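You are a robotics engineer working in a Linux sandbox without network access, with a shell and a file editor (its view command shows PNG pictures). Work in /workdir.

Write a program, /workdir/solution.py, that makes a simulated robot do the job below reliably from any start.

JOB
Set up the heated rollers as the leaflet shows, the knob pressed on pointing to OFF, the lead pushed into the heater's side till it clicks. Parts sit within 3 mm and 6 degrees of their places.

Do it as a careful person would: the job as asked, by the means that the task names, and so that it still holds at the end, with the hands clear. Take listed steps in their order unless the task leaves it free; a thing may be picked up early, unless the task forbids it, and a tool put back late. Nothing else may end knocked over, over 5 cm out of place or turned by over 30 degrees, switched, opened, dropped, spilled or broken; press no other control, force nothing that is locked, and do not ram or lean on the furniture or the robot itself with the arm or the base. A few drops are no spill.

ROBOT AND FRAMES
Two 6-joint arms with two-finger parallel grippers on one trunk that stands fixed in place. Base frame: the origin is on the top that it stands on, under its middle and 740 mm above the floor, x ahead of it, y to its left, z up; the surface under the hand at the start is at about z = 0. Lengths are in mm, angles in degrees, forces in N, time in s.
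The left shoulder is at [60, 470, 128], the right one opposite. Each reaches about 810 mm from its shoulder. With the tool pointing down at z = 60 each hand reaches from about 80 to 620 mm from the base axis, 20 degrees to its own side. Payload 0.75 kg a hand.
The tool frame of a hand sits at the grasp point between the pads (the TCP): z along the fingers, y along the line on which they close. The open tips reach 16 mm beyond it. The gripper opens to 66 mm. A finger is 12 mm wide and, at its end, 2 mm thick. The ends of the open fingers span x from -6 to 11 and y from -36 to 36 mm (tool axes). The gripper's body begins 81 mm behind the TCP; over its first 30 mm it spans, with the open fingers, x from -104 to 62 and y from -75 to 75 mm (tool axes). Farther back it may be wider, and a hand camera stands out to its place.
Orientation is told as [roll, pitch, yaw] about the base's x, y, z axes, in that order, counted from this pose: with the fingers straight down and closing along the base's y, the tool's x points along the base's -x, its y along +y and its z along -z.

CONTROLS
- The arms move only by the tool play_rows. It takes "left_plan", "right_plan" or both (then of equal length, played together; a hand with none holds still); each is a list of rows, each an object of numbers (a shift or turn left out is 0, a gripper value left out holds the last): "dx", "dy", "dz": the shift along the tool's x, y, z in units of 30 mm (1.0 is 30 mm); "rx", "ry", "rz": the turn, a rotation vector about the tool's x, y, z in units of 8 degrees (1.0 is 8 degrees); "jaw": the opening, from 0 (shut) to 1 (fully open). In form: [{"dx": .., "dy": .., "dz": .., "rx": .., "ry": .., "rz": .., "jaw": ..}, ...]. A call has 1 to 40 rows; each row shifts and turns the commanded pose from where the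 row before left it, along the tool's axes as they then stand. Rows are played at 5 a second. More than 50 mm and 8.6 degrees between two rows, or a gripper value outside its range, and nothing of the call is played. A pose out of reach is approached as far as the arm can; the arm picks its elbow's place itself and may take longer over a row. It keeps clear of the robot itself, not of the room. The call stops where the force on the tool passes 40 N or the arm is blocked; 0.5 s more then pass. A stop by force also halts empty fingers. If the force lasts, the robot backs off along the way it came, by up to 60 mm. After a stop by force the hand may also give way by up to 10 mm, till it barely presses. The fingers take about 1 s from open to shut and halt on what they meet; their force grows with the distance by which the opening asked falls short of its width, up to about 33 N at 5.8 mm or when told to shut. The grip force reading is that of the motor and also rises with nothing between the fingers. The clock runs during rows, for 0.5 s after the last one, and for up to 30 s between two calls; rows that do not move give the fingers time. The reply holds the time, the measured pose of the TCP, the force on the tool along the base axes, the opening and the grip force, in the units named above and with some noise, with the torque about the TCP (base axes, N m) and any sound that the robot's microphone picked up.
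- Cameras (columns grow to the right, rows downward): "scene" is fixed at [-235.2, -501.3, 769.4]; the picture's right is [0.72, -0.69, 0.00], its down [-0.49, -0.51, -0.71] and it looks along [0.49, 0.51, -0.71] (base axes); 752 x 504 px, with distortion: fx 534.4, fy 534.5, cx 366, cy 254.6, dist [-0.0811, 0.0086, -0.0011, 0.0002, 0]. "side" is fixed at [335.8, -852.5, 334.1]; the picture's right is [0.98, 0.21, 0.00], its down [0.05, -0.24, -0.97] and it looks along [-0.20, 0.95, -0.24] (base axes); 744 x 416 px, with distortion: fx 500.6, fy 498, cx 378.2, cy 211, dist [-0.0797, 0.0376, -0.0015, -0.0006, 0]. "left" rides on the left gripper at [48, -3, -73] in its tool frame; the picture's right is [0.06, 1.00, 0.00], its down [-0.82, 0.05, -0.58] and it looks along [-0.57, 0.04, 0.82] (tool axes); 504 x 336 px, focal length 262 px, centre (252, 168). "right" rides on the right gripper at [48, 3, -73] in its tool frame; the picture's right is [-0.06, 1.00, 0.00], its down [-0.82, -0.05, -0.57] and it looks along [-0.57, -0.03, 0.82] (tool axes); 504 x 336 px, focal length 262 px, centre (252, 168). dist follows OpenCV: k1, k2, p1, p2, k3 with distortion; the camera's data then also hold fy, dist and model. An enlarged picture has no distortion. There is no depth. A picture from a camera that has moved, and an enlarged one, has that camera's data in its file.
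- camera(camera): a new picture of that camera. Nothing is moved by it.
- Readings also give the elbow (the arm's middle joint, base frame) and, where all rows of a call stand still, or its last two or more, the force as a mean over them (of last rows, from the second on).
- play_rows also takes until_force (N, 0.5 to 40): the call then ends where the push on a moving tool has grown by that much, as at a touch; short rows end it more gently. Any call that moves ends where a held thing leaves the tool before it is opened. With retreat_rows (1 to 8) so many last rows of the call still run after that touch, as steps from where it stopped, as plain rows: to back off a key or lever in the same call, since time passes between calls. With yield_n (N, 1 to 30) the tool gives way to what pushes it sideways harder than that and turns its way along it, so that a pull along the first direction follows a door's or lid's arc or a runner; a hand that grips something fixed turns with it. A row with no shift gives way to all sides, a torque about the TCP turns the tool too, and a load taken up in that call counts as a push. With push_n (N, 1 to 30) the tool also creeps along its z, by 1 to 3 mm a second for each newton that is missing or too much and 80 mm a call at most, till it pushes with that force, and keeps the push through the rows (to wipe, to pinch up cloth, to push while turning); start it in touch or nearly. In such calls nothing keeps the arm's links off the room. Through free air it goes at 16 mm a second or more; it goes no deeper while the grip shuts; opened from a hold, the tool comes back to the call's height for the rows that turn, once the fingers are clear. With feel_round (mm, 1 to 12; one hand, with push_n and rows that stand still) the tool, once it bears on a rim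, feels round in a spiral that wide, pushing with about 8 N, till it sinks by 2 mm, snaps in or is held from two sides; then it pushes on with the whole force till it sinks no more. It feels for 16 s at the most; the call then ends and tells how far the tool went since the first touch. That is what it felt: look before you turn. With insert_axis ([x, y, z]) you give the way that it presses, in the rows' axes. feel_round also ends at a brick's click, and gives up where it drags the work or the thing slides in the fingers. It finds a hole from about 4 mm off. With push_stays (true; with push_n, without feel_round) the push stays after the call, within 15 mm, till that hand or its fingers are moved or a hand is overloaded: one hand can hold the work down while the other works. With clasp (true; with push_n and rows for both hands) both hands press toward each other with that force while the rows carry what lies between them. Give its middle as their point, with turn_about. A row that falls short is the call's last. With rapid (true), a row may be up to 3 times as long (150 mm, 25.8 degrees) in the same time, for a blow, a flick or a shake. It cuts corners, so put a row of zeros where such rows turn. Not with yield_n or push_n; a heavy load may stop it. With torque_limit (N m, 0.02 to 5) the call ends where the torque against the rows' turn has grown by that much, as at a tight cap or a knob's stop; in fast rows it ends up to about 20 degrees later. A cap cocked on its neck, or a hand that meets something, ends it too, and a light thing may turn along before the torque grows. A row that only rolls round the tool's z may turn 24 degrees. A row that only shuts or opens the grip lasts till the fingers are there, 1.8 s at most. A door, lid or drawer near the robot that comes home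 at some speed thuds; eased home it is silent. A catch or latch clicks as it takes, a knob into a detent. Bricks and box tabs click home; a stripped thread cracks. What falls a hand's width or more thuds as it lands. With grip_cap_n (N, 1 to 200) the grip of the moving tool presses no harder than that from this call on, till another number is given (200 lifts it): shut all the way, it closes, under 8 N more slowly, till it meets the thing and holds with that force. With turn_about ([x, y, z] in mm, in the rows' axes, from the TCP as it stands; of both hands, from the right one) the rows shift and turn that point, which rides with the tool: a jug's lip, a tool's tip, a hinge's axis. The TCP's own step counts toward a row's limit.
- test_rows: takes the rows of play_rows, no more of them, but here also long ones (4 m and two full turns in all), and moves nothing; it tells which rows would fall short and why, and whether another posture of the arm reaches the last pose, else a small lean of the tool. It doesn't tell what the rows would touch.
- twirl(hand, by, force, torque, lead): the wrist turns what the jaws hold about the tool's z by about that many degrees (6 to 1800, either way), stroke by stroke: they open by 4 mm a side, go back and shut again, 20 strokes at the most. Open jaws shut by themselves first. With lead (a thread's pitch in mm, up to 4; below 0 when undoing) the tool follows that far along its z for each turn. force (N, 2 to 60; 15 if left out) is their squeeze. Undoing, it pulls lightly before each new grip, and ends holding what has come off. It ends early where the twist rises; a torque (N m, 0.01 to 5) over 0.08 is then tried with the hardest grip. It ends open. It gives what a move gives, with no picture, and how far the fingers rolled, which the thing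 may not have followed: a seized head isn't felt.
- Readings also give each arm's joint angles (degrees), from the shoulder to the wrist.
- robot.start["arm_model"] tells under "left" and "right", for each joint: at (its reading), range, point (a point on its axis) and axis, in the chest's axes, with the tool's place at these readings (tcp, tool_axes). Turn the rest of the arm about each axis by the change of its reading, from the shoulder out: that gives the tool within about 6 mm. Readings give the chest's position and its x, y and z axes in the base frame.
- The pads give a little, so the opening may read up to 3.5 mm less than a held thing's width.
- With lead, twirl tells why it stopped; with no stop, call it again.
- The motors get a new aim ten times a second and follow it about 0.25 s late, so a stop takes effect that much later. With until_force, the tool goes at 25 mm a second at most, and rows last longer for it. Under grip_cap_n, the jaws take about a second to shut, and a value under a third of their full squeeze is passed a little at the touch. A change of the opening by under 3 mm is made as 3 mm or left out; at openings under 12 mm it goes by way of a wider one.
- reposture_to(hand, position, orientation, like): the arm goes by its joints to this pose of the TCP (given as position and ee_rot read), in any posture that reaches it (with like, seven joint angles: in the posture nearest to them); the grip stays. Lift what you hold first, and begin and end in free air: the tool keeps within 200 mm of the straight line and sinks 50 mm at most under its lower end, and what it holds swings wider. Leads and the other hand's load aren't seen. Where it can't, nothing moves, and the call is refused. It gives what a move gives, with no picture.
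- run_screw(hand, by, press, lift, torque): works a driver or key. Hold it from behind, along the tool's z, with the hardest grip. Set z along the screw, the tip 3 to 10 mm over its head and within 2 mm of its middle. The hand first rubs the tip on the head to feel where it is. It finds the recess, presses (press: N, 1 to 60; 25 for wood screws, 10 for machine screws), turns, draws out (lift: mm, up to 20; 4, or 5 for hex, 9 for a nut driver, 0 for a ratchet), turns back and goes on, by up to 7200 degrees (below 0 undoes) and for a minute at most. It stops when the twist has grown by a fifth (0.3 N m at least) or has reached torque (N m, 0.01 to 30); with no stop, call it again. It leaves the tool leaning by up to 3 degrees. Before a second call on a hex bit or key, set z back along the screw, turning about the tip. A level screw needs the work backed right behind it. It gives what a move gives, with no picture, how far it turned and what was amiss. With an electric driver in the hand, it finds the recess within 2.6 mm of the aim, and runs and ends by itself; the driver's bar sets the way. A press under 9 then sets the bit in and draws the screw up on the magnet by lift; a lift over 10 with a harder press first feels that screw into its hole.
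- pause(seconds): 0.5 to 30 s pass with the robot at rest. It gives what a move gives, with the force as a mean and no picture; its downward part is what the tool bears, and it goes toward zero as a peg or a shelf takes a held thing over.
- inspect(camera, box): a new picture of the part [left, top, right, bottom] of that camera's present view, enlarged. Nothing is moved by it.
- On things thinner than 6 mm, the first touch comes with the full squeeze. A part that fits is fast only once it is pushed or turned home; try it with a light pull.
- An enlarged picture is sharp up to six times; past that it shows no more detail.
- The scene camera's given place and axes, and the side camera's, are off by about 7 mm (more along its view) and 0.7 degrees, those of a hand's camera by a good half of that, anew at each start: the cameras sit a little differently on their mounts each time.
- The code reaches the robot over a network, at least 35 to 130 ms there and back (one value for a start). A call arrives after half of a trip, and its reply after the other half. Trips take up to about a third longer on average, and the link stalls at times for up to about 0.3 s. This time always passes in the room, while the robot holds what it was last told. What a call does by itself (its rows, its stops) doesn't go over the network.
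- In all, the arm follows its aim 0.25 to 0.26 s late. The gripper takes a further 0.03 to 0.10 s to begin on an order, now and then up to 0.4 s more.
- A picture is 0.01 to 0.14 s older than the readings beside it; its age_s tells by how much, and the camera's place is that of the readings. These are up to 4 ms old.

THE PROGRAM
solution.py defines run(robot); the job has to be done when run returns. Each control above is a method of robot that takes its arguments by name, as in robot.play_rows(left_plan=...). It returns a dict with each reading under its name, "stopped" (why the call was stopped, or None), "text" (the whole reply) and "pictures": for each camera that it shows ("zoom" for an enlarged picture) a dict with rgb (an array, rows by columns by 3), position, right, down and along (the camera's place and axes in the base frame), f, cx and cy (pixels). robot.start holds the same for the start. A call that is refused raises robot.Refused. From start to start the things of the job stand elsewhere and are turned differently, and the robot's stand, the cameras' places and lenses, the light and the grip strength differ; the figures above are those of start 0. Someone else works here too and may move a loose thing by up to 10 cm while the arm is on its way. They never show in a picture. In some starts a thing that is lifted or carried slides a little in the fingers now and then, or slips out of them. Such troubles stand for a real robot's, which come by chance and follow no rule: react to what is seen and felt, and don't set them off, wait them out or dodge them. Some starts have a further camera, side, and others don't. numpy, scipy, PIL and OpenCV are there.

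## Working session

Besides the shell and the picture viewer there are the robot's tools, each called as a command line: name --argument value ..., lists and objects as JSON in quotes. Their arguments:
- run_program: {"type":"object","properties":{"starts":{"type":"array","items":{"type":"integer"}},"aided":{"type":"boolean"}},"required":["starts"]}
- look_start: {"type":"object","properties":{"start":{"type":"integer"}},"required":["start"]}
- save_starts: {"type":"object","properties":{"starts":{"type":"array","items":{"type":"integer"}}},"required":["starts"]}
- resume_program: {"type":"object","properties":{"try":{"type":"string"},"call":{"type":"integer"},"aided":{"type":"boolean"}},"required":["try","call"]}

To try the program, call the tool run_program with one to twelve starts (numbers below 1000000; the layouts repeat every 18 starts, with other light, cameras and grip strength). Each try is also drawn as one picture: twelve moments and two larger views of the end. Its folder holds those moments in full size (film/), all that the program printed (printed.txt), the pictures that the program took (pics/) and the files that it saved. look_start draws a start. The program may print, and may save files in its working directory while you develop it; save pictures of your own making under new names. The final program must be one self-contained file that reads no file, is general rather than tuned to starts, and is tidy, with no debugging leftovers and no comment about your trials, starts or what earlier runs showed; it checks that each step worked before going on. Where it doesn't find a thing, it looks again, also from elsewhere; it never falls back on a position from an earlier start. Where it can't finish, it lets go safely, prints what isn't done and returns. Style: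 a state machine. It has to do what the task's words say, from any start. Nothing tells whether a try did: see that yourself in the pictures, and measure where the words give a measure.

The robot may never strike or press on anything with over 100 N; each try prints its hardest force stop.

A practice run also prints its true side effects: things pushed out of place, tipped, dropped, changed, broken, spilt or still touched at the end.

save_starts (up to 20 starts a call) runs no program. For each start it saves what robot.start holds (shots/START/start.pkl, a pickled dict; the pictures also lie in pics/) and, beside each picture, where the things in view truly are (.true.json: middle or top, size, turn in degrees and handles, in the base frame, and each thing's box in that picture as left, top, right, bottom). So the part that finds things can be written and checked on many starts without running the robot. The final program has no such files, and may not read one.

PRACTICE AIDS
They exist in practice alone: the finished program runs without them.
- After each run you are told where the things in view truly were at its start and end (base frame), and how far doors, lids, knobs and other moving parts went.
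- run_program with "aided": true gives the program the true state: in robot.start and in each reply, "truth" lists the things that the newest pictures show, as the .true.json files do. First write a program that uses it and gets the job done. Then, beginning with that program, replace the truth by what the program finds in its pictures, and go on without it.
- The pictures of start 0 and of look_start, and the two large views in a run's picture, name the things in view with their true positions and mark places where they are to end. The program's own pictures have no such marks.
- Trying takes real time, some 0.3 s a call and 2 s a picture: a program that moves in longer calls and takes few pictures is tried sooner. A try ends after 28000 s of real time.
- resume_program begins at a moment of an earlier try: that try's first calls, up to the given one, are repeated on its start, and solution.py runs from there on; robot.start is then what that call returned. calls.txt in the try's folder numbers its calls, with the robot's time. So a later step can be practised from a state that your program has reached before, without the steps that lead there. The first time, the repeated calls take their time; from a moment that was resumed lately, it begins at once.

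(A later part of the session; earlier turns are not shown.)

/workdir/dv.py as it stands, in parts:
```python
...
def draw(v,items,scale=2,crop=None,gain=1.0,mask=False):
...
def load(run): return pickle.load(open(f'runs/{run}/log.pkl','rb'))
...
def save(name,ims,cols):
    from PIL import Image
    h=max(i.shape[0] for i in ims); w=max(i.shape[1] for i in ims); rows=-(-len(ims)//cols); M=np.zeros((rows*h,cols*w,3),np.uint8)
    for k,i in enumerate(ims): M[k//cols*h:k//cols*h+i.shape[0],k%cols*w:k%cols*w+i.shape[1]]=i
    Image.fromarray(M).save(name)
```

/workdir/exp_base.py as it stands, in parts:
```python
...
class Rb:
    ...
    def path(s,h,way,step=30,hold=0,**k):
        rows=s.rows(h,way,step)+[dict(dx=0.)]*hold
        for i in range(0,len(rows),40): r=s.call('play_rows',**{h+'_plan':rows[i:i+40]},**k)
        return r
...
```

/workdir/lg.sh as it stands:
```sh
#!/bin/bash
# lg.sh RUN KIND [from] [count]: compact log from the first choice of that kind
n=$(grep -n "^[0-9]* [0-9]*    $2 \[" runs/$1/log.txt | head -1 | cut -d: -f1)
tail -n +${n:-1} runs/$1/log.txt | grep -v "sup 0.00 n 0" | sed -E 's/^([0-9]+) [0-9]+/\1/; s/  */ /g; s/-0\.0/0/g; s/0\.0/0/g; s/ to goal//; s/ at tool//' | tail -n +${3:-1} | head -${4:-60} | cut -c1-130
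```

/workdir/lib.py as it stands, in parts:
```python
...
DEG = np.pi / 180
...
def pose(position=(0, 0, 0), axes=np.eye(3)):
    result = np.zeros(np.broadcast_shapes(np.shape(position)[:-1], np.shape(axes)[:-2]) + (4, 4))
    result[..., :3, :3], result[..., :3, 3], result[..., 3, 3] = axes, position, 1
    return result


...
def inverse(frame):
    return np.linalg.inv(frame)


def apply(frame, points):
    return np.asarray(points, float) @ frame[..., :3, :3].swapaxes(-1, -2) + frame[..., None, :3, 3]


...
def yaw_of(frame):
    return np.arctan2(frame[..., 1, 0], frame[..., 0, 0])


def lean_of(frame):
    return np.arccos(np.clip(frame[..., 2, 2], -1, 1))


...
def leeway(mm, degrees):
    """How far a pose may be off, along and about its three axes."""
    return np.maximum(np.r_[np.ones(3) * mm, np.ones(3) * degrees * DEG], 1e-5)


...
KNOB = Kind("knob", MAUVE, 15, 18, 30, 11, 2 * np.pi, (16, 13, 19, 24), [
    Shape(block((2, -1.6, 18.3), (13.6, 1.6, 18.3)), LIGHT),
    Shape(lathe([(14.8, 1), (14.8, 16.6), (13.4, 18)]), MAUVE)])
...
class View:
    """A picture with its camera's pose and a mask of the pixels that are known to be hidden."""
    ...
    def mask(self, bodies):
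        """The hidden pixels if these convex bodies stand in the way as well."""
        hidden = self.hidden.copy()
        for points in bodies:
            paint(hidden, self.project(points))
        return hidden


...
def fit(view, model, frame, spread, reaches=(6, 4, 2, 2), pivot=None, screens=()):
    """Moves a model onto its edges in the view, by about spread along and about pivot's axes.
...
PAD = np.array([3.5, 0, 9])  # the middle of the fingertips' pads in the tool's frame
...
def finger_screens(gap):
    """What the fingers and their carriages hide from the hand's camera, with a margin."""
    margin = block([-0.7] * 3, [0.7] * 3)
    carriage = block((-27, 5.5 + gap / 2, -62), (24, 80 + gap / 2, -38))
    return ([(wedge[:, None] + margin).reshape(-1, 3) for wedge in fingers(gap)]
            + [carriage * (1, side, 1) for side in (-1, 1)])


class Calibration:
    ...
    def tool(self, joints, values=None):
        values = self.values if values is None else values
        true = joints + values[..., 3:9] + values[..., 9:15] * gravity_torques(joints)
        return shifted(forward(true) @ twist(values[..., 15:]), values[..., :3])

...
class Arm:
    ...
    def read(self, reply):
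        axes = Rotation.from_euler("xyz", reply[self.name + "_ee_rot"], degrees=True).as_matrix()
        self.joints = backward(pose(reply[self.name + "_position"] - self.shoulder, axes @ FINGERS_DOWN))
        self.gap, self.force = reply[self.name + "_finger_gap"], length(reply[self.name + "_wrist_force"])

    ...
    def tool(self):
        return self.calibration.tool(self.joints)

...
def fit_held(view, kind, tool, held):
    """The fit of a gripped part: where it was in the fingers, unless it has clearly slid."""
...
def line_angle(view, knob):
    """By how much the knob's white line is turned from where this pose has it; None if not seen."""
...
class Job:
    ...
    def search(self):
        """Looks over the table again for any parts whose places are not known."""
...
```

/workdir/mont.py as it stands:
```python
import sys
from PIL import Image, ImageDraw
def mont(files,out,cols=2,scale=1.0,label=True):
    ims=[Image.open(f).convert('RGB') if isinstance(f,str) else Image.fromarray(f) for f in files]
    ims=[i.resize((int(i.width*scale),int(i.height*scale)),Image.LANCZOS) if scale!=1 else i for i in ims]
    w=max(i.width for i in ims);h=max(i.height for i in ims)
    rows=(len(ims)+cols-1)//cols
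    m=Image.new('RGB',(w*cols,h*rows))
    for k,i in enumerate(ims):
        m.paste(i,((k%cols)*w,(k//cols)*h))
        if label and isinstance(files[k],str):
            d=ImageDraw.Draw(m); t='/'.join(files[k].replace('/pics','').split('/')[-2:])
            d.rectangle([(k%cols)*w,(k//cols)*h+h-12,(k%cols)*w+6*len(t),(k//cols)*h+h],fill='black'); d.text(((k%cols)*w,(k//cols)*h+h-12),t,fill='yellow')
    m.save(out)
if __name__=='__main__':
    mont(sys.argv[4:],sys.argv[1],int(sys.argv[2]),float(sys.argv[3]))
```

run_program --starts '[46,54,55,56,57,58,59,60,61,62,63,64]' --aided true

```text
start 46: the program ran to its end; ended at 638 s after 395 calls; force stops 0; side effects: none; picture: runs/020_start46/film.png
truly, at the start (base frame, mm): large heated roller middle [503.0, -65.0, 31.0], turned 44.0 degrees; large heated roller middle [91.0, 40.0, 31.0], turned 137.0 degrees; large heated roller middle [299.0, -72.0, 31.0], turned 111.0 degrees; medium heated roller middle [423.0, -84.0, 31.0], turned 123.0 degrees; medium heated roller middle [267.0, -145.0, 31.0], turned 7.0 degrees; small heated roller middle [351.0, -14.0, 31.0], turned 7.0 degrees; small heated roller middle [350.0, -216.0, 31.0], turned 61.0 degrees; small heated roller middle [174.0, -251.0, 31.0], turned -9.0 degrees; pin cup middle [172.0, 24.0, 25.0], turned 31.0 degrees; clear cover middle [368.0, 338.0, 53.0], turned -87.0 degrees; heat knob middle [99.0, 166.0, 9.0], turned -55.0 degrees; lead connector middle [213.0, -68.0, 8.0], turned 5.0 degrees; roller heater middle [353.0, 120.0, 46.0], turned -90.0 degrees; heater lead middle [382.0, -224.0, 3.0]; wide-tooth comb middle [334.0, -342.0, 19.0], turned -90.0 degrees; wooden rest middle [333.0, -365.0,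 8.0], turned -90.0 degrees
truly, at the end (base frame, mm): large heated roller middle [439.0, 62.0, 83.0], turned 76.0 degrees; large heated roller middle [439.0, 120.0, 83.0], turned -131.0 degrees; large heated roller middle [439.0, 178.0, 83.0], turned 121.0 degrees; medium heated roller middle [382.0, 62.0, 83.0], turned 120.0 degrees; medium heated roller middle [381.0, 178.0, 83.0], turned 28.0 degrees; small heated roller middle [323.0, 179.0, 83.0], turned 27.0 degrees; small heated roller middle [323.0, 120.0, 83.0], turned 119.0 degrees; small heated roller middle [323.0, 62.0, 83.0], turned -10.0 degrees; pin cup middle [382.0, 121.0, 77.0], turned 63.0 degrees; clear cover middle [381.0, 120.0, 97.0], turned -90.0 degrees; heat knob middle [246.0, 70.0, 53.0], turned -90.0 degrees; lead connector middle [258.0, 7.0, 24.0], turned 0.0 degrees; coconut oil bottle middle [378.0, -480.0, 54.0], turned -90.0 degrees; oil cap middle [278.0, -485.0, 22.0], turned 90.0 degrees; dripper nozzle middle [278.0, -402.0, 22.0], turned 90.0 degrees; wide-tooth comb middle [334.0, -342.0, 19.0], turned -90.0 degrees
All parts are in their places.

start 54: the program ran to its end; ended at 608 s after 411 calls; force stops 0; side effects: none; picture: runs/020_start54/film.png
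truly, at the start (base frame, mm): large heated roller middle [442.0, -233.0, 31.0], turned -61.0 degrees; large heated roller middle [315.0, -348.0, 31.0], turned 55.0 degrees; large heated roller middle [297.0, -241.0, 31.0], turned 76.0 degrees; medium heated roller middle [83.0, -237.0, 31.0], turned 108.0 degrees; medium heated roller middle [273.0, -180.0, 31.0], turned -72.0 degrees; small heated roller middle [177.0, -142.0, 31.0], turned -103.0 degrees; small heated roller middle [467.0, -165.0, 31.0], turned -106.0 degrees; small heated roller middle [352.0, -272.0, 31.0], turned 88.0 degrees; pin cup middle [365.0, -208.0, 25.0], turned -98.0 degrees; clear cover middle [314.0, 233.0, 53.0], turned -98.0 degrees; heat knob middle [134.0, 179.0, 9.0], turned 162.0 degrees; lead connector middle [232.0, -252.0, 8.0], turned 9.0 degrees; roller heater middle [353.0, -30.0, 46.0], turned -90.0 degrees; heater lead middle [411.0, -396.0, 3.0]; roller leaflet middle [632.0, -10.0, 133.0], turned -90.0 degrees; wide-tooth comb middle [334.0, -492.0, 19.0], turned -90.0 degrees
truly, at the end (base frame, mm): large heated roller middle [439.0, 28.0, 83.0], turned -58.0 degrees; large heated roller middle [439.0, -29.0, 83.0], turned 72.0 degrees; large heated roller middle [439.0, -88.0, 83.0], turned 165.0 degrees; medium heated roller middle [381.0, -88.0, 83.0], turned 20.0 degrees; medium heated roller middle [381.0, 28.0, 83.0], turned -70.0 degrees; small heated roller middle [323.0, -87.0, 83.0], turned -135.0 degrees; small heated roller middle [323.0, -30.0, 83.0], turned -127.0 degrees; small heated roller middle [323.0, 28.0, 83.0], turned 100.0 degrees; pin cup middle [381.0, -29.0, 77.0], turned -105.0 degrees; clear cover middle [381.0, -30.0, 97.0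], turned -90.0 degrees; heat knob middle [246.0, -80.0, 53.0], turned -90.0 degrees; lead connector middle [258.0, -143.0, 24.0], turned 0.0 degrees; wide-tooth comb middle [334.0, -492.0, 19.0], turned -90.0 degrees; dripper nozzle middle [278.0, -552.0, 22.0], turned 90.0 degrees; wooden rest middle [333.0, -515.0, 8.0], turned -90.0 degrees; coconut oil bottle middle [378.0, -630.0, 54.0], turned -90.0 degrees
All parts are in their places.

start 55: the program ran to its end; ended at 625 s after 426 calls; force stops 0; side effects: none; picture: runs/020_start55/film.png
truly, at the start (base frame, mm): large heated roller middle [131.0, -71.0, 31.0], turned -153.0 degrees; large heated roller middle [261.0, -243.0, 31.0], turned 100.0 degrees; large heated roller middle [142.0, -181.0, 31.0], turned 0.0 degrees; medium heated roller middle [389.0, -230.0, 31.0], turned 91.0 degrees; medium heated roller middle [80.0, -246.0, 31.0], turned 74.0 degrees; small heated roller middle [334.0, -170.0, 31.0], turned -86.0 degrees; small heated roller middle [343.0, -329.0, 31.0], turned 71.0 degrees; small heated roller middle [353.0, -128.0, 31.0], turned 90.0 degrees; pin cup middle [435.0, -132.0, 25.0], turned -63.0 degrees; clear cover middle [284.0, 333.0, 53.0], turned 168.0 degrees; heat knob middle [91.0, -6.0, 9.0], turned -14.0 degrees; lead connector middle [51.0, -146.0, 8.0], turned 1.0 degrees; roller heater middle [303.0, 20.0, 46.0], turned -90.0 degrees; mains plug middle [475.0, -294.0, 21.0], turned -89.0 degrees; roller leaflet middle [582.0, 40.0, 133.0], turned -90.0 degrees; wide-tooth comb middle [284.0, -442.0, 19.0], turned -90.0 degrees
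truly, at the end (base frame, mm): large heated roller middle [389.0, 78.0, 83.0], turned -137.0 degrees; large heated roller middle [389.0, 21.0, 83.0], turned 101.0 degrees; large heated roller middle [389.0, -38.0, 83.0], turned -18.0 degrees; medium heated roller middle [331.0, 78.0, 83.0], turned 118.0 degrees; medium heated roller middle [331.0, -38.0, 83.0], turned -9.0 degrees; small heated roller middle [273.0, 79.0, 83.0], turned -72.0 degrees; small heated roller middle [273.0, 21.0, 83.0], turned 114.0 degrees; small heated roller middle [273.0, -38.0, 83.0], turned 122.0 degrees; pin cup middle [331.0, 20.0, 77.0], turned -30.0 degrees; clear cover middle [331.0, 20.0, 97.0], turned 180.0 degrees; heat knob middle [196.0, -30.0, 53.0], turned -85.0 degrees; lead connector middle [208.0, -93.0, 24.0], turned 0.0 degrees; wide-tooth comb middle [284.0, -442.0, 19.0], turned -90.0 degrees; coconut oil bottle middle [328.0, -580.0, 54.0], turned -90.0 degrees; wooden rest middle [283.0, -465.0, 8.0], turned -90.0 degrees; heater lead middle [260.0, -300.0, 6.0]
Setback: the knob is not seen to point to OFF
All parts are in their places.

start 56: the program ran to its end; ended at 664 s after 424 calls; force stops 0; side effects: none; picture: runs/020_start56/film.png
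truly, at the start (base frame, mm): large heated roller middle [423.0, -113.0, 31.0], turned 96.0 degrees; large heated roller middle [435.0, -260.0, 31.0], turned 98.0 degrees; large heated roller middle [254.0, -192.0, 31.0], turned 97.0 degrees; medium heated roller middle [313.0, -128.0, 31.0], turned -105.0 degrees; medium heated roller middle [156.0, -249.0, 31.0], turned 104.0 degrees; small heated roller middle [420.0, -181.0, 31.0], turned -97.0 degrees; small heated roller middle [479.0, -81.0, 31.0], turned 163.0 degrees; small heated roller middle [75.0, -129.0, 31.0], turned 123.0 degrees; pin cup middle [124.0, 76.0, 25.0], turned -22.0 degrees; clear cover middle [302.0, 384.0, 53.0], turned -10.0 degrees; heat knob middle [170.0, 188.0, 9.0], turned -132.0 degrees; lead connector middle [253.0, -99.0, 8.0], turned 0.0 degrees; roller heater middle [353.0, 70.0, 46.0], turned -90.0 degrees; heater lead middle [400.0, -257.0, 4.0]; wide-tooth comb middle [334.0, -392.0, 19.0], turned -90.0 degrees; roller leaflet middle [623.0, 109.0, 133.0], turned -86.0 degrees
truly, at the end (base frame, mm): large heated roller middle [439.0, 71.0, 83.0], turned 41.0 degrees; large heated roller middle [439.0, 12.0, 83.0], turned 127.0 degrees; large heated roller middle [439.0, 128.0, 83.0], turned 145.0 degrees; medium heated roller middle [381.0, 128.0, 83.0], turned -79.0 degrees; medium heated roller middle [381.0, 12.0, 83.0], turned 80.0 degrees; small heated roller middle [323.0, 12.0, 83.0], turned -95.0 degrees; small heated roller middle [323.0, 71.0, 83.0], turned 173.0 degrees; small heated roller middle [323.0, 128.0, 83.0], turned 176.0 degrees; pin cup middle [381.0, 69.0, 77.0], turned 17.0 degrees; clear cover middle [381.0, 70.0, 97.0], turned 0.0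 degrees; heat knob middle [246.0, 20.0, 53.0], turned -90.0 degrees; lead connector middle [258.0, -44.0, 24.0], turned 0.0 degrees; dripper nozzle middle [278.0, -452.0, 22.0], turned 90.0 degrees; coconut oil bottle middle [378.0, -530.0, 54.0], turned -90.0 degrees; wide-tooth comb middle [334.0, -392.0, 19.0], turned -90.0 degrees; oil cap middle [278.0, -535.0, 22.0], turned 90.0 degrees
All parts are in their places.

start 57: the program ran to its end; ended at 619 s after 403 calls; force stops 0; side effects: none; picture: runs/020_start57/film.png
truly, at the start (base frame, mm): large heated roller middle [380.0, -112.0, 31.0], turned -115.0 degrees; large heated roller middle [315.0, -179.0, 31.0], turned 93.0 degrees; large heated roller middle [131.0, 62.0, 31.0], turned -30.0 degrees; medium heated roller middle [391.0, -185.0, 31.0], turned 110.0 degrees; medium heated roller middle [80.0, -145.0, 31.0], turned 99.0 degrees; small heated roller middle [107.0, -43.0, 31.0], turned 179.0 degrees; small heated roller middle [459.0, -198.0, 31.0], turned 87.0 degrees; small heated roller middle [511.0, -156.0, 31.0], turned 149.0 degrees; pin cup middle [112.0, 231.0, 25.0], turned 119.0 degrees; clear cover middle [382.0, 294.0, 53.0], turned 89.0 degrees; heat knob middle [188.0, 262.0, 9.0], turned -160.0 degrees; lead connector middle [298.0, -93.0, 8.0], turned -5.0 degrees; roller heater middle [353.0, 70.0, 46.0], turned -90.0 degrees; heater lead middle [436.0, -276.0, 3.0]; roller leaflet middle [618.0, 161.0, 133.0], turned -93.0 degrees; wide-tooth comb middle [334.0, -392.0, 19.0], turned -90.0 degrees
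truly, at the end (base frame, mm): large heated roller middle [440.0, 128.0, 83.0], turned -99.0 degrees; large heated roller middle [439.0, 13.0, 83.0], turned 105.0 degrees; large heated roller middle [439.0, 70.0, 83.0], turned 16.0 degrees; medium heated roller middle [381.0, 13.0, 83.0], turned 110.0 degrees; medium heated roller middle [381.0, 128.0, 83.0], turned 146.0 degrees; small heated roller middle [323.0, 128.0, 83.0], turned -152.0 degrees; small heated roller middle [323.0, 12.0, 83.0], turned 95.0 degrees; small heated roller middle [323.0, 70.0, 83.0], turned 179.0 degrees; pin cup middle [381.0, 70.0, 77.0], turned 150.0 degrees; clear cover middle [381.0, 70.0, 97.0], turned 90.0 degrees; heat knob middle [246.0, 20.0, 53.0], turned -89.0 degrees; lead connector middle [258.0, -43.0, 24.0], turned 0.0 degrees; dripper nozzle middle [278.0, -452.0, 22.0], turned 90.0 degrees; coconut oil bottle middle [378.0, -530.0, 54.0], turned -90.0 degrees; wide-tooth comb middle [334.0, -392.0, 19.0], turned -90.0 degrees; oil cap middle [278.0, -535.0, 22.0], turned 90.0 degrees
All parts are in their places.

start 58: the program ran to its end; ended at 631 s after 398 calls; force stops 0; side effects: none; picture: runs/020_start58/film.png
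truly, at the start (base frame, mm): large heated roller middle [231.0, -130.0, 31.0], turned 140.0 degrees; large heated roller middle [91.0, -118.0, 31.0], turned 122.0 degrees; large heated roller middle [290.0, -209.0, 31.0], turned 97.0 degrees; medium heated roller middle [52.0, -219.0, 31.0], turned 102.0 degrees; medium heated roller middle [15.0, -144.0, 31.0], turned 88.0 degrees; small heated roller middle [356.0, -125.0, 31.0], turned 49.0 degrees; small heated roller middle [404.0, -202.0, 31.0], turned -159.0 degrees; small heated roller middle [351.0, -196.0, 31.0], turned 124.0 degrees; pin cup middle [87.0, 22.0, 25.0], turned 7.0 degrees; clear cover middle [337.0, 393.0, 53.0], turned -20.0 degrees; heat knob middle [134.0, 231.0, 9.0], turned 84.0 degrees; lead connector middle [174.0, -184.0, 8.0], turned -7.0 degrees; roller heater middle [303.0, 20.0, 46.0], turned -90.0 degrees; roller leaflet middle [583.0, 21.0, 133.0], turned -90.0 degrees; heater lead middle [308.0, -370.0, 3.0]; wide-tooth comb middle [284.0, -442.0, 19.0], turned -90.0 degrees
truly, at the end (base frame, mm): large heated roller middle [389.0, -38.0, 83.0], turned 133.0 degrees; large heated roller middle [389.0, 78.0, 83.0], turned 158.0 degrees; large heated roller middle [389.0, 20.0, 83.0], turned 95.0 degrees; medium heated roller middle [331.0, -37.0, 83.0], turned 12.0 degrees; medium heated roller middle [331.0, 79.0, 83.0], turned 75.0 degrees; small heated roller middle [273.0, 78.0, 83.0], turned 61.0 degrees; small heated roller middle [273.0, -38.0, 83.0], turned -111.0 degrees; small heated roller middle [273.0, 20.0, 83.0], turned 150.0 degrees; pin cup middle [331.0, 19.0, 77.0], turned -71.0 degrees; clear cover middle [331.0, 19.0, 97.0], turned -90.0 degrees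; heat knob middle [196.0, -30.0, 53.0], turned -90.0 degrees; lead connector middle [208.0, -93.0, 24.0], turned 0.0 degrees; wide-tooth comb middle [284.0, -442.0, 19.0], turned -90.0 degrees; coconut oil bottle middle [328.0, -580.0, 54.0], turned -90.0 degrees; dripper nozzle middle [228.0, -502.0, 22.0], turned 90.0 degrees; wooden rest middle [283.0, -465.0, 8.0], turned -90.0 degrees
All parts are in their places.

start 59: the program ran to its end; ended at 584 s after 399 calls; force stops 0; side effects: none; picture: runs/020_start59/film.png
truly, at the start (base frame, mm): large heated roller middle [358.0, -187.0, 31.0], turned 141.0 degrees; large heated roller middle [435.0, -177.0, 31.0], turned -98.0 degrees; large heated roller middle [310.0, -277.0, 31.0], turned 98.0 degrees; medium heated roller middle [430.0, -264.0, 31.0], turned 83.0 degrees; medium heated roller middle [116.0, -284.0, 31.0], turned 155.0 degrees; small heated roller middle [138.0, -213.0, 31.0], turned -145.0 degrees; small heated roller middle [222.0, -205.0, 31.0], turned 18.0 degrees; small heated roller middle [274.0, -216.0, 31.0], turned 24.0 degrees; pin cup middle [124.0, -83.0, 25.0], turned -73.0 degrees; clear cover middle [306.0, 219.0, 53.0], turned -92.0 degrees; heat knob middle [124.0, 7.0, 9.0], turned 38.0 degrees; lead connector middle [178.0, -318.0, 8.0], turned 17.0 degrees; roller heater middle [303.0, -30.0, 46.0], turned -90.0 degrees; roller leaflet middle [582.0, -10.0, 133.0], turned -90.0 degrees; heater lead middle [364.0, -411.0, 3.0]; wide-tooth comb middle [284.0, -492.0, 19.0], turned -90.0 degrees
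truly, at the end (base frame, mm): large heated roller middle [390.0, 28.0, 83.0], turned 151.0 degrees; large heated roller middle [389.0, -87.0, 83.0], turned -86.0 degrees; large heated roller middle [389.0, -30.0, 83.0], turned 95.0 degrees; medium heated roller middle [331.0, 29.0, 83.0], turned 92.0 degrees; medium heated roller middle [331.0, -88.0, 83.0], turned 76.0 degrees; small heated roller middle [273.0, 28.0, 83.0], turned -130.0 degrees; small heated roller middle [273.0, -88.0, 83.0], turned 9.0 degrees; small heated roller middle [273.0, -30.0, 83.0], turned 42.0 degrees; pin cup middle [331.0, -29.0, 77.0], turned -96.0 degrees; clear cover middle [330.0, -30.0, 97.0], turned -90.0 degrees; heat knob middle [196.0, -80.0, 53.0], turned -90.0 degrees; lead connector middle [208.0, -143.0, 24.0], turned 0.0 degrees; wide-tooth comb middle [284.0, -492.0, 19.0], turned -90.0 degrees; wooden rest middle [283.0, -515.0, 8.0], turned -90.0 degrees; dripper nozzle middle [228.0, -552.0, 22.0], turned 90.0 degrees; drinking straw middle [303.0, 690.0, 84.0], turned 90.0 degrees
All parts are in their places.

start 60: the program ran to its end; ended at 640 s after 408 calls; force stops 0; side effects: none; picture: runs/020_start60/film.png
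truly, at the start (base frame, mm): large heated roller middle [322.0, -145.0, 31.0], turned 89.0 degrees; large heated roller middle [406.0, -82.0, 31.0], turned 6.0 degrees; large heated roller middle [94.0, 175.0, 31.0], turned -80.0 degrees; medium heated roller middle [308.0, -226.0, 31.0], turned 70.0 degrees; medium heated roller middle [85.0, 94.0, 31.0], turned 82.0 degrees; small heated roller middle [242.0, -77.0, 31.0], turned 94.0 degrees; small heated roller middle [392.0, -238.0, 31.0], turned 67.0 degrees; small heated roller middle [125.0, 27.0, 31.0], turned 41.0 degrees; pin cup middle [91.0, -185.0, 25.0], turned 17.0 degrees; clear cover middle [280.0, 319.0, 53.0], turned -83.0 degrees; heat knob middle [83.0, 262.0, 9.0], turned 20.0 degrees; lead connector middle [189.0, -120.0, 8.0], turned -1.0 degrees; roller heater middle [303.0, 70.0, 46.0], turned -90.0 degrees; heater lead middle [341.0, -292.0, 3.0]; wide-tooth comb middle [284.0, -392.0, 19.0], turned -90.0 degrees; roller leaflet middle [571.0, 46.0, 133.0], turned -89.0 degrees
truly, at the end (base frame, mm): large heated roller middle [389.0, 13.0, 83.0], turned 94.0 degrees; large heated roller middle [390.0, 70.0, 83.0], turned -12.0 degrees; large heated roller middle [389.0, 128.0, 83.0], turned -48.0 degrees; medium heated roller middle [331.0, 12.0, 83.0], turned 70.0 degrees; medium heated roller middle [332.0, 128.0, 83.0], turned 174.0 degrees; small heated roller middle [273.0, 70.0, 83.0], turned 91.0 degrees; small heated roller middle [273.0, 12.0, 83.0], turned 116.0 degrees; small heated roller middle [273.0, 128.0, 83.0], turned 70.0 degrees; pin cup middle [332.0, 70.0, 77.0], turned 36.0 degrees; clear cover middle [332.0, 69.0, 97.0], turned -90.0 degrees; heat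 knob middle [196.0, 20.0, 53.0], turned -90.0 degrees; lead connector middle [208.0, -43.0, 24.0], turned 0.0 degrees; coconut oil bottle middle [328.0, -530.0, 54.0], turned -90.0 degrees; wide-tooth comb middle [284.0, -392.0, 19.0], turned -90.0 degrees; wooden rest middle [283.0, -415.0, 8.0], turned -90.0 degrees; heater lead middle [348.0, -252.0, 6.0]
All parts are in their places.

start 61: the program ran to its end; ended at 608 s after 401 calls; force stops 0; side effects: none; picture: runs/020_start61/film.png
truly, at the start (base frame, mm): large heated roller middle [394.0, -189.0, 31.0], turned 87.0 degrees; large heated roller middle [323.0, -140.0, 31.0], turned -139.0 degrees; large heated roller middle [293.0, -265.0, 31.0], turned 91.0 degrees; medium heated roller middle [525.0, -118.0, 31.0], turned 33.0 degrees; medium heated roller middle [175.0, -316.0, 31.0], turned 24.0 degrees; small heated roller middle [128.0, -233.0, 31.0], turned 120.0 degrees; small heated roller middle [534.0, -185.0, 31.0], turned 66.0 degrees; small heated roller middle [116.0, -135.0, 31.0], turned 40.0 degrees; pin cup middle [187.0, -130.0, 25.0], turned 36.0 degrees; clear cover middle [340.0, 338.0, 53.0], turned -78.0 degrees; heat knob middle [176.0, 92.0, 9.0], turned 137.0 degrees; lead connector middle [247.0, -156.0, 8.0], turned -6.0 degrees; roller heater middle [353.0, 20.0, 46.0], turned -90.0 degrees; heater lead middle [383.0, -341.0, 3.0]; roller leaflet middle [625.0, 165.0, 133.0], turned -89.0 degrees; wide-tooth comb middle [334.0, -442.0, 19.0], turned -90.0 degrees
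truly, at the end (base frame, mm): large heated roller middle [439.0, 20.0, 83.0], turned 95.0 degrees; large heated roller middle [439.0, 78.0, 83.0], turned -120.0 degrees; large heated roller middle [439.0, -38.0, 83.0], turned 106.0 degrees; medium heated roller middle [381.0, 78.0, 83.0], turned 96.0 degrees; medium heated roller middle [381.0, -38.0, 83.0], turned -38.0 degrees; small heated roller middle [323.0, -38.0, 83.0], turned 88.0 degrees; small heated roller middle [323.0, 78.0, 83.0], turned 97.0 degrees; small heated roller middle [323.0, 20.0, 83.0], turned 19.0 degrees; pin cup middle [381.0, 19.0, 77.0], turned 18.0 degrees; clear cover middle [381.0, 20.0, 97.0], turned -90.0 degrees; heat knob middle [246.0, -30.0, 53.0], turned -89.0 degrees; lead connector middle [258.0, -93.0, 24.0], turned 0.0 degrees; wide-tooth comb middle [334.0, -442.0, 19.0], turned -90.0 degrees; dripper nozzle middle [278.0, -502.0, 22.0], turned 90.0 degrees; wooden rest middle [333.0, -465.0, 8.0], turned -90.0 degrees; coconut oil bottle middle [378.0, -580.0, 54.0], turned -90.0 degrees
All parts are in their places.

start 62: the program ran to its end; ended at 641 s after 405 calls; force stops 0; side effects: none; picture: runs/020_start62/film.png
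truly, at the start (base frame, mm): large heated roller middle [470.0, -150.0, 31.0], turned -39.0 degrees; large heated roller middle [91.0, -286.0, 31.0], turned -6.0 degrees; large heated roller middle [165.0, -177.0, 31.0], turned -174.0 degrees; medium heated roller middle [318.0, -195.0, 31.0], turned 61.0 degrees; medium heated roller middle [188.0, -250.0, 31.0], turned 116.0 degrees; small heated roller middle [409.0, -191.0, 31.0], turned 130.0 degrees; small heated roller middle [468.0, -313.0, 31.0], turned 105.0 degrees; small heated roller middle [265.0, -251.0, 31.0], turned 174.0 degrees; pin cup middle [123.0, -41.0, 25.0], turned 125.0 degrees; clear cover middle [199.0, 279.0, 53.0], turned -132.0 degrees; heat knob middle [131.0, 26.0, 9.0], turned -133.0 degrees; lead connector middle [89.0, -218.0, 8.0], turned 5.0 degrees; heater lead middle [310.0, -315.0, 4.0]; roller heater middle [353.0, 20.0, 46.0], turned -90.0 degrees; mains plug middle [523.0, -333.0, 21.0], turned -85.0 degrees; wide-tooth comb middle [334.0, -442.0, 19.0], turned -90.0 degrees
truly, at the end (base frame, mm): large heated roller middle [439.0, -37.0, 83.0], turned -14.0 degrees; large heated roller middle [439.0, 20.0, 83.0], turned -167.0 degrees; large heated roller middle [439.0, 78.0, 83.0], turned -129.0 degrees; medium heated roller middle [381.0, 79.0, 83.0], turned 107.0 degrees; medium heated roller middle [381.0, -38.0, 83.0], turned 90.0 degrees; small heated roller middle [323.0, 79.0, 83.0], turned 149.0 degrees; small heated roller middle [324.0, 20.0, 83.0], turned 143.0 degrees; small heated roller middle [323.0, -37.0, 83.0], turned 173.0 degrees; pin cup middle [381.0, 19.0, 77.0], turned 110.0 degrees; clear cover middle [381.0, 19.0, 97.0], turned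 -90.0 degrees; heat knob middle [246.0, -30.0, 53.0], turned -90.0 degrees; lead connector middle [258.0, -93.0, 24.0], turned 0.0 degrees; wide-tooth comb middle [334.0, -442.0, 19.0], turned -90.0 degrees; dripper nozzle middle [278.0, -502.0, 22.0], turned 90.0 degrees; wooden rest middle [333.0, -465.0, 8.0], turned -90.0 degrees; coconut oil bottle middle [378.0, -580.0, 54.0], turned -90.0 degrees
All parts are in their places.

start 63: the program ran to its end; ended at 652 s after 416 calls; force stops 0; side effects: none; picture: runs/020_start63/film.png
truly, at the start (base frame, mm): large heated roller middle [373.0, -160.0, 31.0], turned 73.0 degrees; large heated roller middle [285.0, -244.0, 31.0], turned 91.0 degrees; large heated roller middle [312.0, -96.0, 31.0], turned 67.0 degrees; medium heated roller middle [511.0, -158.0, 31.0], turned 97.0 degrees; medium heated roller middle [189.0, -192.0, 31.0], turned 32.0 degrees; small heated roller middle [458.0, -167.0, 31.0], turned -17.0 degrees; small heated roller middle [103.0, -105.0, 31.0], turned -50.0 degrees; small heated roller middle [292.0, -155.0, 31.0], turned -13.0 degrees; pin cup middle [144.0, 96.0, 25.0], turned 79.0 degrees; clear cover middle [283.0, 354.0, 53.0], turned 27.0 degrees; heat knob middle [90.0, 177.0, 9.0], turned 120.0 degrees; lead connector middle [244.0, -146.0, 8.0], turned 14.0 degrees; roller heater middle [353.0, 70.0, 46.0], turned -90.0 degrees; heater lead middle [432.0, -268.0, 3.0]; roller leaflet middle [618.0, 133.0, 133.0], turned -92.0 degrees; wide-tooth comb middle [334.0, -392.0, 19.0], turned -90.0 degrees
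truly, at the end (base frame, mm): large heated roller middle [439.0, 12.0, 83.0], turned 73.0 degrees; large heated roller middle [439.0, 71.0, 83.0], turned -163.0 degrees; large heated roller middle [439.0, 128.0, 83.0], turned 80.0 degrees; medium heated roller middle [381.0, 12.0, 83.0], turned 129.0 degrees; medium heated roller middle [381.0, 128.0, 83.0], turned 78.0 degrees; small heated roller middle [323.0, 70.0, 83.0], turned 3.0 degrees; small heated roller middle [323.0, 128.0, 83.0], turned -9.0 degrees; small heated roller middle [323.0, 12.0, 83.0], turned -15.0 degrees; pin cup middle [382.0, 69.0, 77.0], turned 118.0 degrees; clear cover middle [381.0, 71.0, 97.0], turned 0.0 degrees; heat knob middle [246.0, 20.0, 53.0], turned -90.0 degrees; lead connector middle [258.0, -43.0, 24.0], turned 0.0 degrees; coconut oil bottle middle [378.0, -530.0, 54.0], turned -90.0 degrees; dripper nozzle middle [278.0, -452.0, 22.0], turned 90.0 degrees; oil cap middle [278.0, -535.0, 22.0], turned 90.0 degrees; wide-tooth comb middle [334.0, -392.0, 19.0], turned -90.0 degrees
All parts are in their places.

start 64: the program ran to its end; ended at 639 s after 412 calls; force stops 0; side effects: none; picture: runs/020_start64/film.png
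truly, at the start (base frame, mm): large heated roller middle [503.0, -65.0, 31.0], turned 44.0 degrees; large heated roller middle [91.0, 40.0, 31.0], turned 137.0 degrees; large heated roller middle [299.0, -73.0, 31.0], turned 111.0 degrees; medium heated roller middle [423.0, -84.0, 31.0], turned 123.0 degrees; medium heated roller middle [267.0, -146.0, 31.0], turned 7.0 degrees; small heated roller middle [351.0, -15.0, 31.0], turned 7.0 degrees; small heated roller middle [350.0, -216.0, 31.0], turned 60.0 degrees; small heated roller middle [174.0, -251.0, 31.0], turned -9.0 degrees; pin cup middle [172.0, 24.0, 25.0], turned 31.0 degrees; clear cover middle [368.0, 338.0, 53.0], turned -87.0 degrees; heat knob middle [99.0, 166.0, 9.0], turned -55.0 degrees; lead connector middle [213.0, -68.0, 8.0], turned 5.0 degrees; roller heater middle [353.0, 120.0, 46.0], turned -90.0 degrees; heater lead middle [381.0, -224.0, 3.0]; wide-tooth comb middle [334.0, -342.0, 19.0], turned -90.0 degrees; roller leaflet middle [621.0, 198.0, 133.0], turned -90.0 degrees
truly, at the end (base frame, mm): large heated roller middle [439.0, 62.0, 83.0], turned 74.0 degrees; large heated roller middle [439.0, 120.0, 83.0], turned -134.0 degrees; large heated roller middle [439.0, 178.0, 83.0], turned 127.0 degrees; medium heated roller middle [381.0, 62.0, 83.0], turned 120.0 degrees; medium heated roller middle [381.0, 178.0, 83.0], turned 27.0 degrees; small heated roller middle [323.0, 178.0, 83.0], turned 27.0 degrees; small heated roller middle [323.0, 62.0, 83.0], turned 75.0 degrees; small heated roller middle [323.0, 120.0, 83.0], turned 110.0 degrees; pin cup middle [381.0, 120.0, 77.0], turned 63.0 degrees; clear cover middle [381.0, 119.0, 97.0], turned -90.0 degrees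; heat knob middle [246.0, 70.0, 53.0], turned -90.0 degrees; lead connector middle [258.0, 7.0, 24.0], turned 0.0 degrees; coconut oil bottle middle [378.0, -480.0, 54.0], turned -90.0 degrees; oil cap middle [278.0, -485.0, 22.0], turned 90.0 degrees; dripper nozzle middle [278.0, -402.0, 22.0], turned 90.0 degrees; wide-tooth comb middle [334.0, -342.0, 19.0], turned -90.0 degrees
All parts are in their places.
```

```bash
cd /workdir; ./lg.sh 020_start55 knob 0 75; grep -h LINE runs/020_start46/log.txt
```

```text
301 knob [-212.1 -27.5 0] seat 0 right cost 4.4 tilt 22 q [75.0 13.9 106.9 -7.9 38.1 26.3]
301 APPROACH
304 sight_parts knob sup 0.98 seen 1.00 [0.7 1.1 0 0 0 1.9] T-me [-0.6 0.4 0] tilt 0 yaw 0
304 LINE -0.5 T-me [-0.7 0.4 0] tilt 0 yaw 1
306 sight_parts knob sup 0.90 seen 1.00 [0.6 -0.7 0 0 0 1.2] T-me [-1.2 1.1 0] tilt 0 yaw -1
306 LINE -1.4 T-me [-1.2 1.1 0] tilt 0 yaw 1
306 GRIP
312 gap 28.6 27.9
313 mv [-102.5 23.5 -31.5] lag [1.1 0.8 0.5]
314 fit_held knob sup 0.89 seen 0.74 [0.1 -0.3 -0.4 0 -0.1 0] T-me [-1.6 0.9 -0.1] tilt 0 yaw 1
314 LINE 0.6 T-me [-1.6 0.9 -0.1] tilt 0 yaw 0
314 CARRY
315 mv [0.1 0 84.4] lag [0.1 0 1.4]
316 fit_held knob sup 0.81 seen 0.74 [0 0 0 0 0 0] T-me [0.8 1.0 -0.4] tilt 0 yaw -0
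316 LINE -0.8 T-me [0.8 1.0 -0.4] tilt 0 yaw 1
316 sight_heater sup 0.97 n 155 [-0.1 -0.2 -0.1 0.1 -0.1 -0.1]
316 sight_heater sup 0.97 n 155 [0 0 0 0 0 0]
317 mv [0.1 -0.1 83.7] lag [0.1 -0.1 0.7]
317 HOVER
318 mv [-0.7 1.2 26.1] lag [-0.7 1.2 0.1]
319 fit_held knob sup 0.91 seen 0.74 [0 0 0 -0.1 -0.1 0] T-me [0.7 0.8 0] tilt 0 yaw 0
319 LINE 0 T-me [0.7 0.8 0] tilt 0 yaw 0
319 sight_heater sup 1.00 n 147 [0.2 0 -0.6 0.3 0 0]
319 sight_heater sup 1.00 n 136 [-0.1 0.1 0 0 0 -0.1]
319 ALIGN
320 mv [-1.1 0 15.6] lag [-1.1 0 -1.4]
321 mv [-0.9 -0.1 14.7] lag [-0.9 -0.1 1.2]
322 mv [-0.7 -0.4 12.9] lag [-0.7 -0.4 -0.6]
322 ENTER
323 push [0.6 0.6 9.2] lag [0.6 0.6 3.7] rot [0.2 -0.1 0.1] F [-1.6 -2.3 10.9] 
324 push [0.7 0.7 9.2] lag [0.7 0.7 4.5] rot [0.3 -0.3 0] F [-1.9 -5.3 10.8] 
325 push [0.8 1.0 8.8] lag [2.2 2.4 4.4] rot [0.6 -0.4 0] F [0.3 1.3 13.6] 
326 push [0.6 0.8 8.7] lag [-1.0 2.4 4.9] rot [0.4 -0.4 0.4] F [-1.1 -0.8 11.5] 
327 push [1.6 2.2 7.7] lag [-0.2 0.4 3.9] rot [0.3 -0.3 0.2] F [-3.2 -8.6 8.3] 
328 push [2.0 3.1 7.0] lag [4.0 1.1 4.4] rot [0.6 -0.4 -0.2] F [1.1 -3.7 9.3] 
328 POINT
329 LINE None T-me [0.1 0 0] tilt 17 yaw 1
330 LINE None T-me [0.1 0 0] tilt 17 yaw 1
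331 LINE None T-me [0.1 0 0] tilt 17 yaw 1
332 LINE None T-me [0.1 0 0] tilt 17 yaw 1
332 SETBACK Setback('the knob is not seen to point to OFF')
332 RECOVER
333 push [2.0 2.7 6.9] lag [-0.1 -0.3 -0.1] rot [-0.1 -0.1 0] F [-0.5 -0.1 3.0] 
333 WITHDRAW
334 push [0.9 2.3 13.9] lag [-1.0 -0.4 -1.0] rot [-0.3 0.1 0.3] F [-0.5 0.6 -4.3] 
335 push [0.8 2.5 20.7] lag [-0.1 0.1 -1.2] rot [0.1 0 0] F [-0.1 1.7 -4.6] 
336 CARRY
337 mv [0.4 -0.1 81.8] lag [0.4 -0.1 -1.2]
338 fit_held knob sup 0.24 seen 0.74 [0.2 0 0.1 0 0 0] T-me [0.4 0.1 0.1] tilt 18 yaw 2
338 SLID sup 0.92 [-1.7 -3.1 0.8 -14.8 8.2 0.3] T-me [1.0 0.9 -0.2] tilt 18 yaw 3
338 LINE -2.1 T-me [1.0 0.9 -0.2] tilt 18 yaw 5
338 sight_heater sup 0.96 n 154 [-0.1 -0.4 0.4 0 0 0.1]
338 sight_heater sup 0.97 n 156 [0 -0.2 0 0 0 0]
339 mv [0 0.2 84.7] lag [0 0.2 1.2]
339 HOVER
340 mv [-1.5 1.4 27.2] lag [-1.5 1.4 1.2]
341 fit_held knob sup 0.94 seen 0.74 [-0.1 0 0 0 0 0] T-me [0.6 0.7 0.8] tilt 1 yaw 2
341 LINE 0.7 T-me [0.6 0.7 0.8] tilt 1 yaw 1
341 sight_heater sup 0.86 n 65 [0 -0.3 0.4 0.2 0.2 0.1]
341 ALIGN
342 mv [0 0.5 17.5] lag [0 0.5 0.5]
343 mv [0 0.8 12.6] lag [0 0.8 -0.9]
343 ENTER
344 push [0.1 0.4 8.1] lag [0.1 0.4 2.6] rot [0.2 -0.1 0.3] F [-1.5 -2.4 7.6] 
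345 push [0.4 1.2 7.2] lag [0.4 1.2 3.7] rot [0.3 -0.2 0.3] F [-1.7 -4.1 7.2] 
346 push [0.1 0 5.0] lag [1.5 1.4 2.5] rot [0.3 -0.1 0.2] F [2.1 4.5 3.2] 
346 POINT
347 LINE -3.8 T-me [-0.1 0.1 0] tilt 6 yaw 6
348 push [-0.2 0.1 5.7] lag [-0.2 0.1 0.8] rot [0.2 -0.1 0] F [1.2 5.4 -4.0] 
349 LINE 0.7 T-me [0.3 -0.1 0.3] tilt 6 yaw 4
349 PRESS
350 push [-0.3 -0.5 1.6] lag [-0.3 -0.5 -1.2] rot [-0.1 0 0.1] F [1.7 2.4 3.5] [0 0 -5.0]
351 push [-0.2 -0.4 0.4] lag [-0.2 -0.4 1.4] rot [0 -0.2 0] F [-1.1 -3.6 14.2] [0 0 -10]
352 HEARD ['heard: snap'] None
352 push [-0.4 -0.4 -0.6] lag [-0.4 -0.4 0.4] rot [-0.1 -0.1 0.2] F [-5.1 -10.5 14.4] [0 0 -15.0]
298 496     LINE -2.8 T-me [0.0 0.4 0.0] tilt 0 yaw 0
300 498     LINE 0.4 T-me [0.2 -0.2 0.0] tilt 0 yaw 1
307 506     LINE 0.2 T-me [0.4 -0.7 -0.2] tilt 0 yaw 1
309 510     LINE 0.2 T-me [-0.5 -0.8 0.4] tilt 0 yaw -0
312 513     LINE -0.1 T-me [-0.2 -0.4 -0.1] tilt 0 yaw 0
318 520     LINE -0.0 T-me [0.1 -0.5 -0.1] tilt 1 yaw 0
```

```bash
cd /workdir && cat > ks.py <<'E'
import glob,re,sys,numpy as np
E=[]
for f in sorted(glob.glob(f'runs/{sys.argv[1]}_start*/log.txt')):
    L=open(f).read().split('\n'); on=False; st=None; hov=None; push=[]; head=None; al=None; res=''
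    for l in L:
        m=re.match(r'\d+ \d+\s+(knob|cover) \[.*seat (\S+) (\w+) cost (\S+) tilt (\d+) q (.*)',l)
        if m:
            on=m[1]=='knob'
            if on: head=(m[3][0],m[5])
        if not on: continue
        m=re.match(r'\d+ \d+ ([A-Z_]+)$',l)
        if m: st=m[1]
        if st=='HOVER' and 'fit_held' in l and hov is None:
            m=re.search(r'T-me (\[.*?\])',l); hov=m and m[1]
        if st=='ENTER' and 'push' in l: push.append(re.search(r'goal (\[.*?\])',l)[1])
        if st=='RELEASE' and 'push' in l: res=re.search(r'goal (\[.*?\])',l)[1]
    if push: print(f[5:-8],*head,'n',len(push),'first',push[0],'seated at',res); E.append([float(x) for x in res[1:-1].split()]+[float(x) for x in push[0][1:-1].split()]+[head[0]=='l'])
E=np.array(E); print(E.mean(0).round(2),E.std(0).round(2))
E
python ks.py '0[12][5780]'
```

```text
015_start18 l 8 n 6 first [1.2 -1.7 10.1] seated at [-0.2 0.5 0.4]
015_start22 l 0 n 1 first [0.2 0.1 6.6] seated at [-0.1 0.0 1.8]
015_start23 r 0 n 3 first [0.1 0.4 7.2] seated at [-0.1 0.2 -0.2]
015_start26 r 0 n 3 first [0.2 0.6 7.6] seated at [0.1 -0.3 0.1]
015_start28 l 0 n 2 first [-0.2 -0.8 7.8] seated at [0.1 0.1 -0.0]
015_start29 l 0 n 2 first [0.2 0.0 8.1] seated at [-0.7 0.0 0.2]
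015_start32 r 0 n 1 first [-0.2 0.3 6.1] seated at [-0.5 0.2 -0.2]
015_start33 l 0 n 3 first [0.7 -0.8 9.1] seated at [-1.2 -0.1 0.4]
015_start34 l 0 n 1 first [0.6 0.2 5.1] seated at [0.4 0.5 -0.7]
015_start35 l 0 n 3 first [-0.1 0.2 7.4] seated at [-0.4 -0.2 0.2]
017_start16 l 0 n 1 first [-0.0 -0.2 6.8] seated at [0.3 0.5 -0.9]
017_start17 l 0 n 3 first [-0.3 0.3 7.8] seated at [-0.6 0.2 0.1]
017_start32 r 0 n 1 first [-0.4 0.4 5.9] seated at [-0.2 0.6 0.0]
017_start35 l 0 n 1 first [-0.3 0.3 5.0] seated at [-0.4 0.4 0.1]
017_start36 l 15 n 1 first [-0.2 -0.5 4.9] seated at [-0.4 -0.6 -0.6]
017_start37 r 22 n 2 first [0.0 -0.2 7.2] seated at [-0.1 -0.0 -0.3]
017_start41 r 0 n 1 first [-0.5 0.2 6.6] seated at [0.3 -0.2 -0.9]
017_start44 r 0 n 1 first [0.3 0.1 5.0] seated at [-0.2 0.2 -1.5]
017_start49 l 0 n 1 first [-0.4 0.0 4.4] seated at [-0.3 0.3 0.5]
017_start50 r 0 n 1 first [0.0 -0.0 6.9] seated at [-0.5 -0.1 -0.1]
018_start38 l 0 n 2 first [1.4 0.3 8.0] seated at [0.2 0.3 -0.5]
018_start39 l 0 n 6 first [-0.9 -0.8 8.0] seated at [-0.7 -0.1 -0.1]
018_start40 l 0 n 1 first [0.0 -0.6 6.2] seated at [-0.2 -0.2 1.2]
018_start42 l 0 n 5 first [0.2 -0.6 8.2] seated at [0.8 -0.2 0.6]
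018_start43 l 0 n 1 first [-1.3 0.3 1.9] seated at [-0.9 0.0 0.0]
018_start45 l 0 n 1 first [-1.0 0.0 5.0] seated at [-0.7 -0.0 0.4]
018_start46 l 0 n 1 first [-0.6 0.2 5.9] seated at [-0.3 0.5 -0.1]
018_start47 l 0 n 2 first [-0.3 -0.0 7.9] seated at [-0.7 0.2 0.5]
018_start48 l 0 n 5 first [-0.2 -0.2 8.3] seated at [-0.7 0.4 0.5]
018_start51 l 0 n 3 first [0.3 -0.3 8.6] seated at [-1.0 -0.1 0.1]
018_start52 l 0 n 1 first [0.4 -0.2 6.9] seated at [0.3 0.6 -1.0]
018_start53 l 0 n 2 first [-0.5 0.1 7.2] seated at [-0.3 0.3 -0.8]
020_start46 l 0 n 1 first [-0.1 0.4 6.1] seated at [-0.2 0.2 0.2]
020_start54 l 8 n 2 first [-0.4 0.2 7.7] seated at [-0.3 0.5 -0.7]
020_start55 r 22 n 9 first [0.6 0.6 9.2] seated at [-0.4 -0.5 -0.6]
020_start56 l 0 n 2 first [0.2 -0.3 8.1] seated at [0.3 0.6 -0.2]
020_start57 l 0 n 2 first [-0.3 -0.3 7.7] seated at [-1.1 0.1 -0.3]
020_start58 l 0 n 1 first [0.1 -0.7 6.5] seated at [0.2 -0.3 1.9]
020_start59 r 0 n 1 first [-0.6 -0.3 4.8] seated at [-0.7 -0.3 -0.2]
020_start60 l 0 n 2 first [-0.2 -1.0 8.8] seated at [1.0 0.0 0.4]
020_start61 l 0 n 1 first [-1.0 0.2 4.0] seated at [-0.9 0.0 0.1]
020_start62 r 0 n 1 first [0.1 -0.1 6.9] seated at [-0.2 -0.2 -0.4]
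020_start63 l 0 n 3 first [0.4 -0.1 8.3] seated at [-0.7 0.1 0.3]
020_start64 l 0 n 1 first [-0.7 0.2 5.1] seated at [-0.4 0.2 0.1]
[-0.28  0.1  -0.   -0.08 -0.09  6.84  0.75] [0.47 0.3  0.64 0.53 0.46 1.6  0.43]
```

```bash
cd /workdir && cat > kn7.py <<'E'
from dv import *
import glob,os
ims=[]
for run in sorted(glob.glob('runs/020_start*')):
    run=os.path.basename(run); st,L=load(run); state=None; last=None
    for e in L:
        if e['k']=='state': state=e['name']
        if e['k']=='fit' and e['who']=='fit_held': last=e
        if e['k']=='follow': tool=e['tool']
        if e['k']=='call' and e['name']=='camera' and state=='point' and e['n'] not in(330,331,332)*(run=='020_start55'):
            held=inverse(last['tool'])@last['out'][0]
            v=View(e['reply']['pictures'][e['args']['camera']],tool@last['mount'],last['balance']); v.hidden=v.mask(apply(tool,p) for p in finger_screens(last['gap']))
            t=[t for t in e['reply']['truth'] if t['name']=='heat knob'][0]
            pad=tool@pose(PAD)
            a=fit(v,KNOB.model,tool@held,leeway(.35,.2),(4,2,2),pad); b=fit_held(v,KNOB,tool,held); c=fit(v,KNOB.model,tool@held,leeway(.5,3),(6,4,2,2),pad)
            print(run,e['n'],'true tilt',t['tilt'],'yaw',t['yaw']+90,'hover sup %.2f'%last['out'][2],*['| sup %.2f lean %.1f yaw %.1f'%(f.support,lean_of(f.frame)/DEG,(yaw_of(f.frame)+(line_angle(v,f.frame) or np.nan))/DEG) for f in(a,b,c)])
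            if run[-2:] in('55','63'): ims.append(draw(v,[(KNOB.model,c.frame)],3,(150,30,350,210)))
save('v/a.png',ims,2)
E
python kn7.py
```

```text
020_start46 318 true tilt 1 yaw 0.0 hover sup 0.99 | sup 0.83 lean 0.3 yaw -0.1 | sup 0.83 lean 0.3 yaw -0.1 | sup 0.82 lean 1.4 yaw 0.6
020_start54 328 true tilt 1 yaw 0.0 hover sup 0.89 | sup 0.71 lean 0.2 yaw 0.2 | sup 0.71 lean 0.2 yaw 0.2 | sup 0.72 lean 1.1 yaw 0.3
020_start55 329 true tilt 17 yaw 1.0 hover sup 0.91 | sup 0.29 lean 0.8 yaw nan | sup 0.95 lean 15.4 yaw -3.1 | sup 0.94 lean 13.8 yaw -4.2
020_start55 347 true tilt 6 yaw 2.0 hover sup 0.94 | sup 0.64 lean 0.3 yaw -6.3 | sup 0.85 lean 5.1 yaw -0.3 | sup 0.84 lean 4.5 yaw -0.5
020_start55 349 true tilt 6 yaw 5.0 hover sup 0.94 | sup 0.67 lean 0.1 yaw -3.0 | sup 0.89 lean 4.3 yaw 3.8 | sup 0.87 lean 4.2 yaw 3.5
020_start56 346 true tilt 1 yaw 0.0 hover sup 0.82 | sup 0.74 lean 0.3 yaw -0.1 | sup 0.74 lean 0.3 yaw -0.1 | sup 0.74 lean 1.5 yaw -0.1
020_start57 325 true tilt 1 yaw 0.0 hover sup 0.86 | sup 0.77 lean 0.4 yaw -0.2 | sup 0.77 lean 0.4 yaw -0.2 | sup 0.75 lean 1.2 yaw -0.0
020_start58 320 true tilt 1 yaw 1.0 hover sup 0.93 | sup 0.77 lean 0.1 yaw 0.3 | sup 0.77 lean 0.1 yaw 0.3 | sup 0.80 lean 1.4 yaw 0.8
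020_start59 317 true tilt 0 yaw 1.0 hover sup 0.78 | sup 0.83 lean 0.0 yaw 0.2 | sup 0.83 lean 0.0 yaw 0.2 | sup 0.84 lean 0.7 yaw 0.1
020_start60 330 true tilt 0 yaw 0.0 hover sup 0.95 | sup 0.71 lean 0.1 yaw 0.1 | sup 0.71 lean 0.1 yaw 0.1 | sup 0.75 lean 1.3 yaw 0.1
020_start61 323 true tilt 1 yaw 1.0 hover sup 0.85 | sup 0.75 lean 0.0 yaw -0.1 | sup 0.75 lean 0.0 yaw -0.1 | sup 0.85 lean 1.0 yaw 0.0
020_start62 325 true tilt 1 yaw 0.0 hover sup 0.65 | sup 0.62 lean 0.2 yaw -0.4 | sup 0.62 lean 0.2 yaw -0.4 | sup 0.61 lean 1.1 yaw -0.8
020_start63 333 true tilt 0 yaw 0.0 hover sup 0.90 | sup 0.87 lean 0.1 yaw -0.6 | sup 0.87 lean 0.1 yaw -0.6 | sup 0.85 lean 1.3 yaw -0.6
020_start64 334 true tilt 0 yaw 0.0 hover sup 0.97 | sup 0.85 lean 0.1 yaw 0.1 | sup 0.85 lean 0.1 yaw 0.1 | sup 0.84 lean 0.9 yaw 0.3
```

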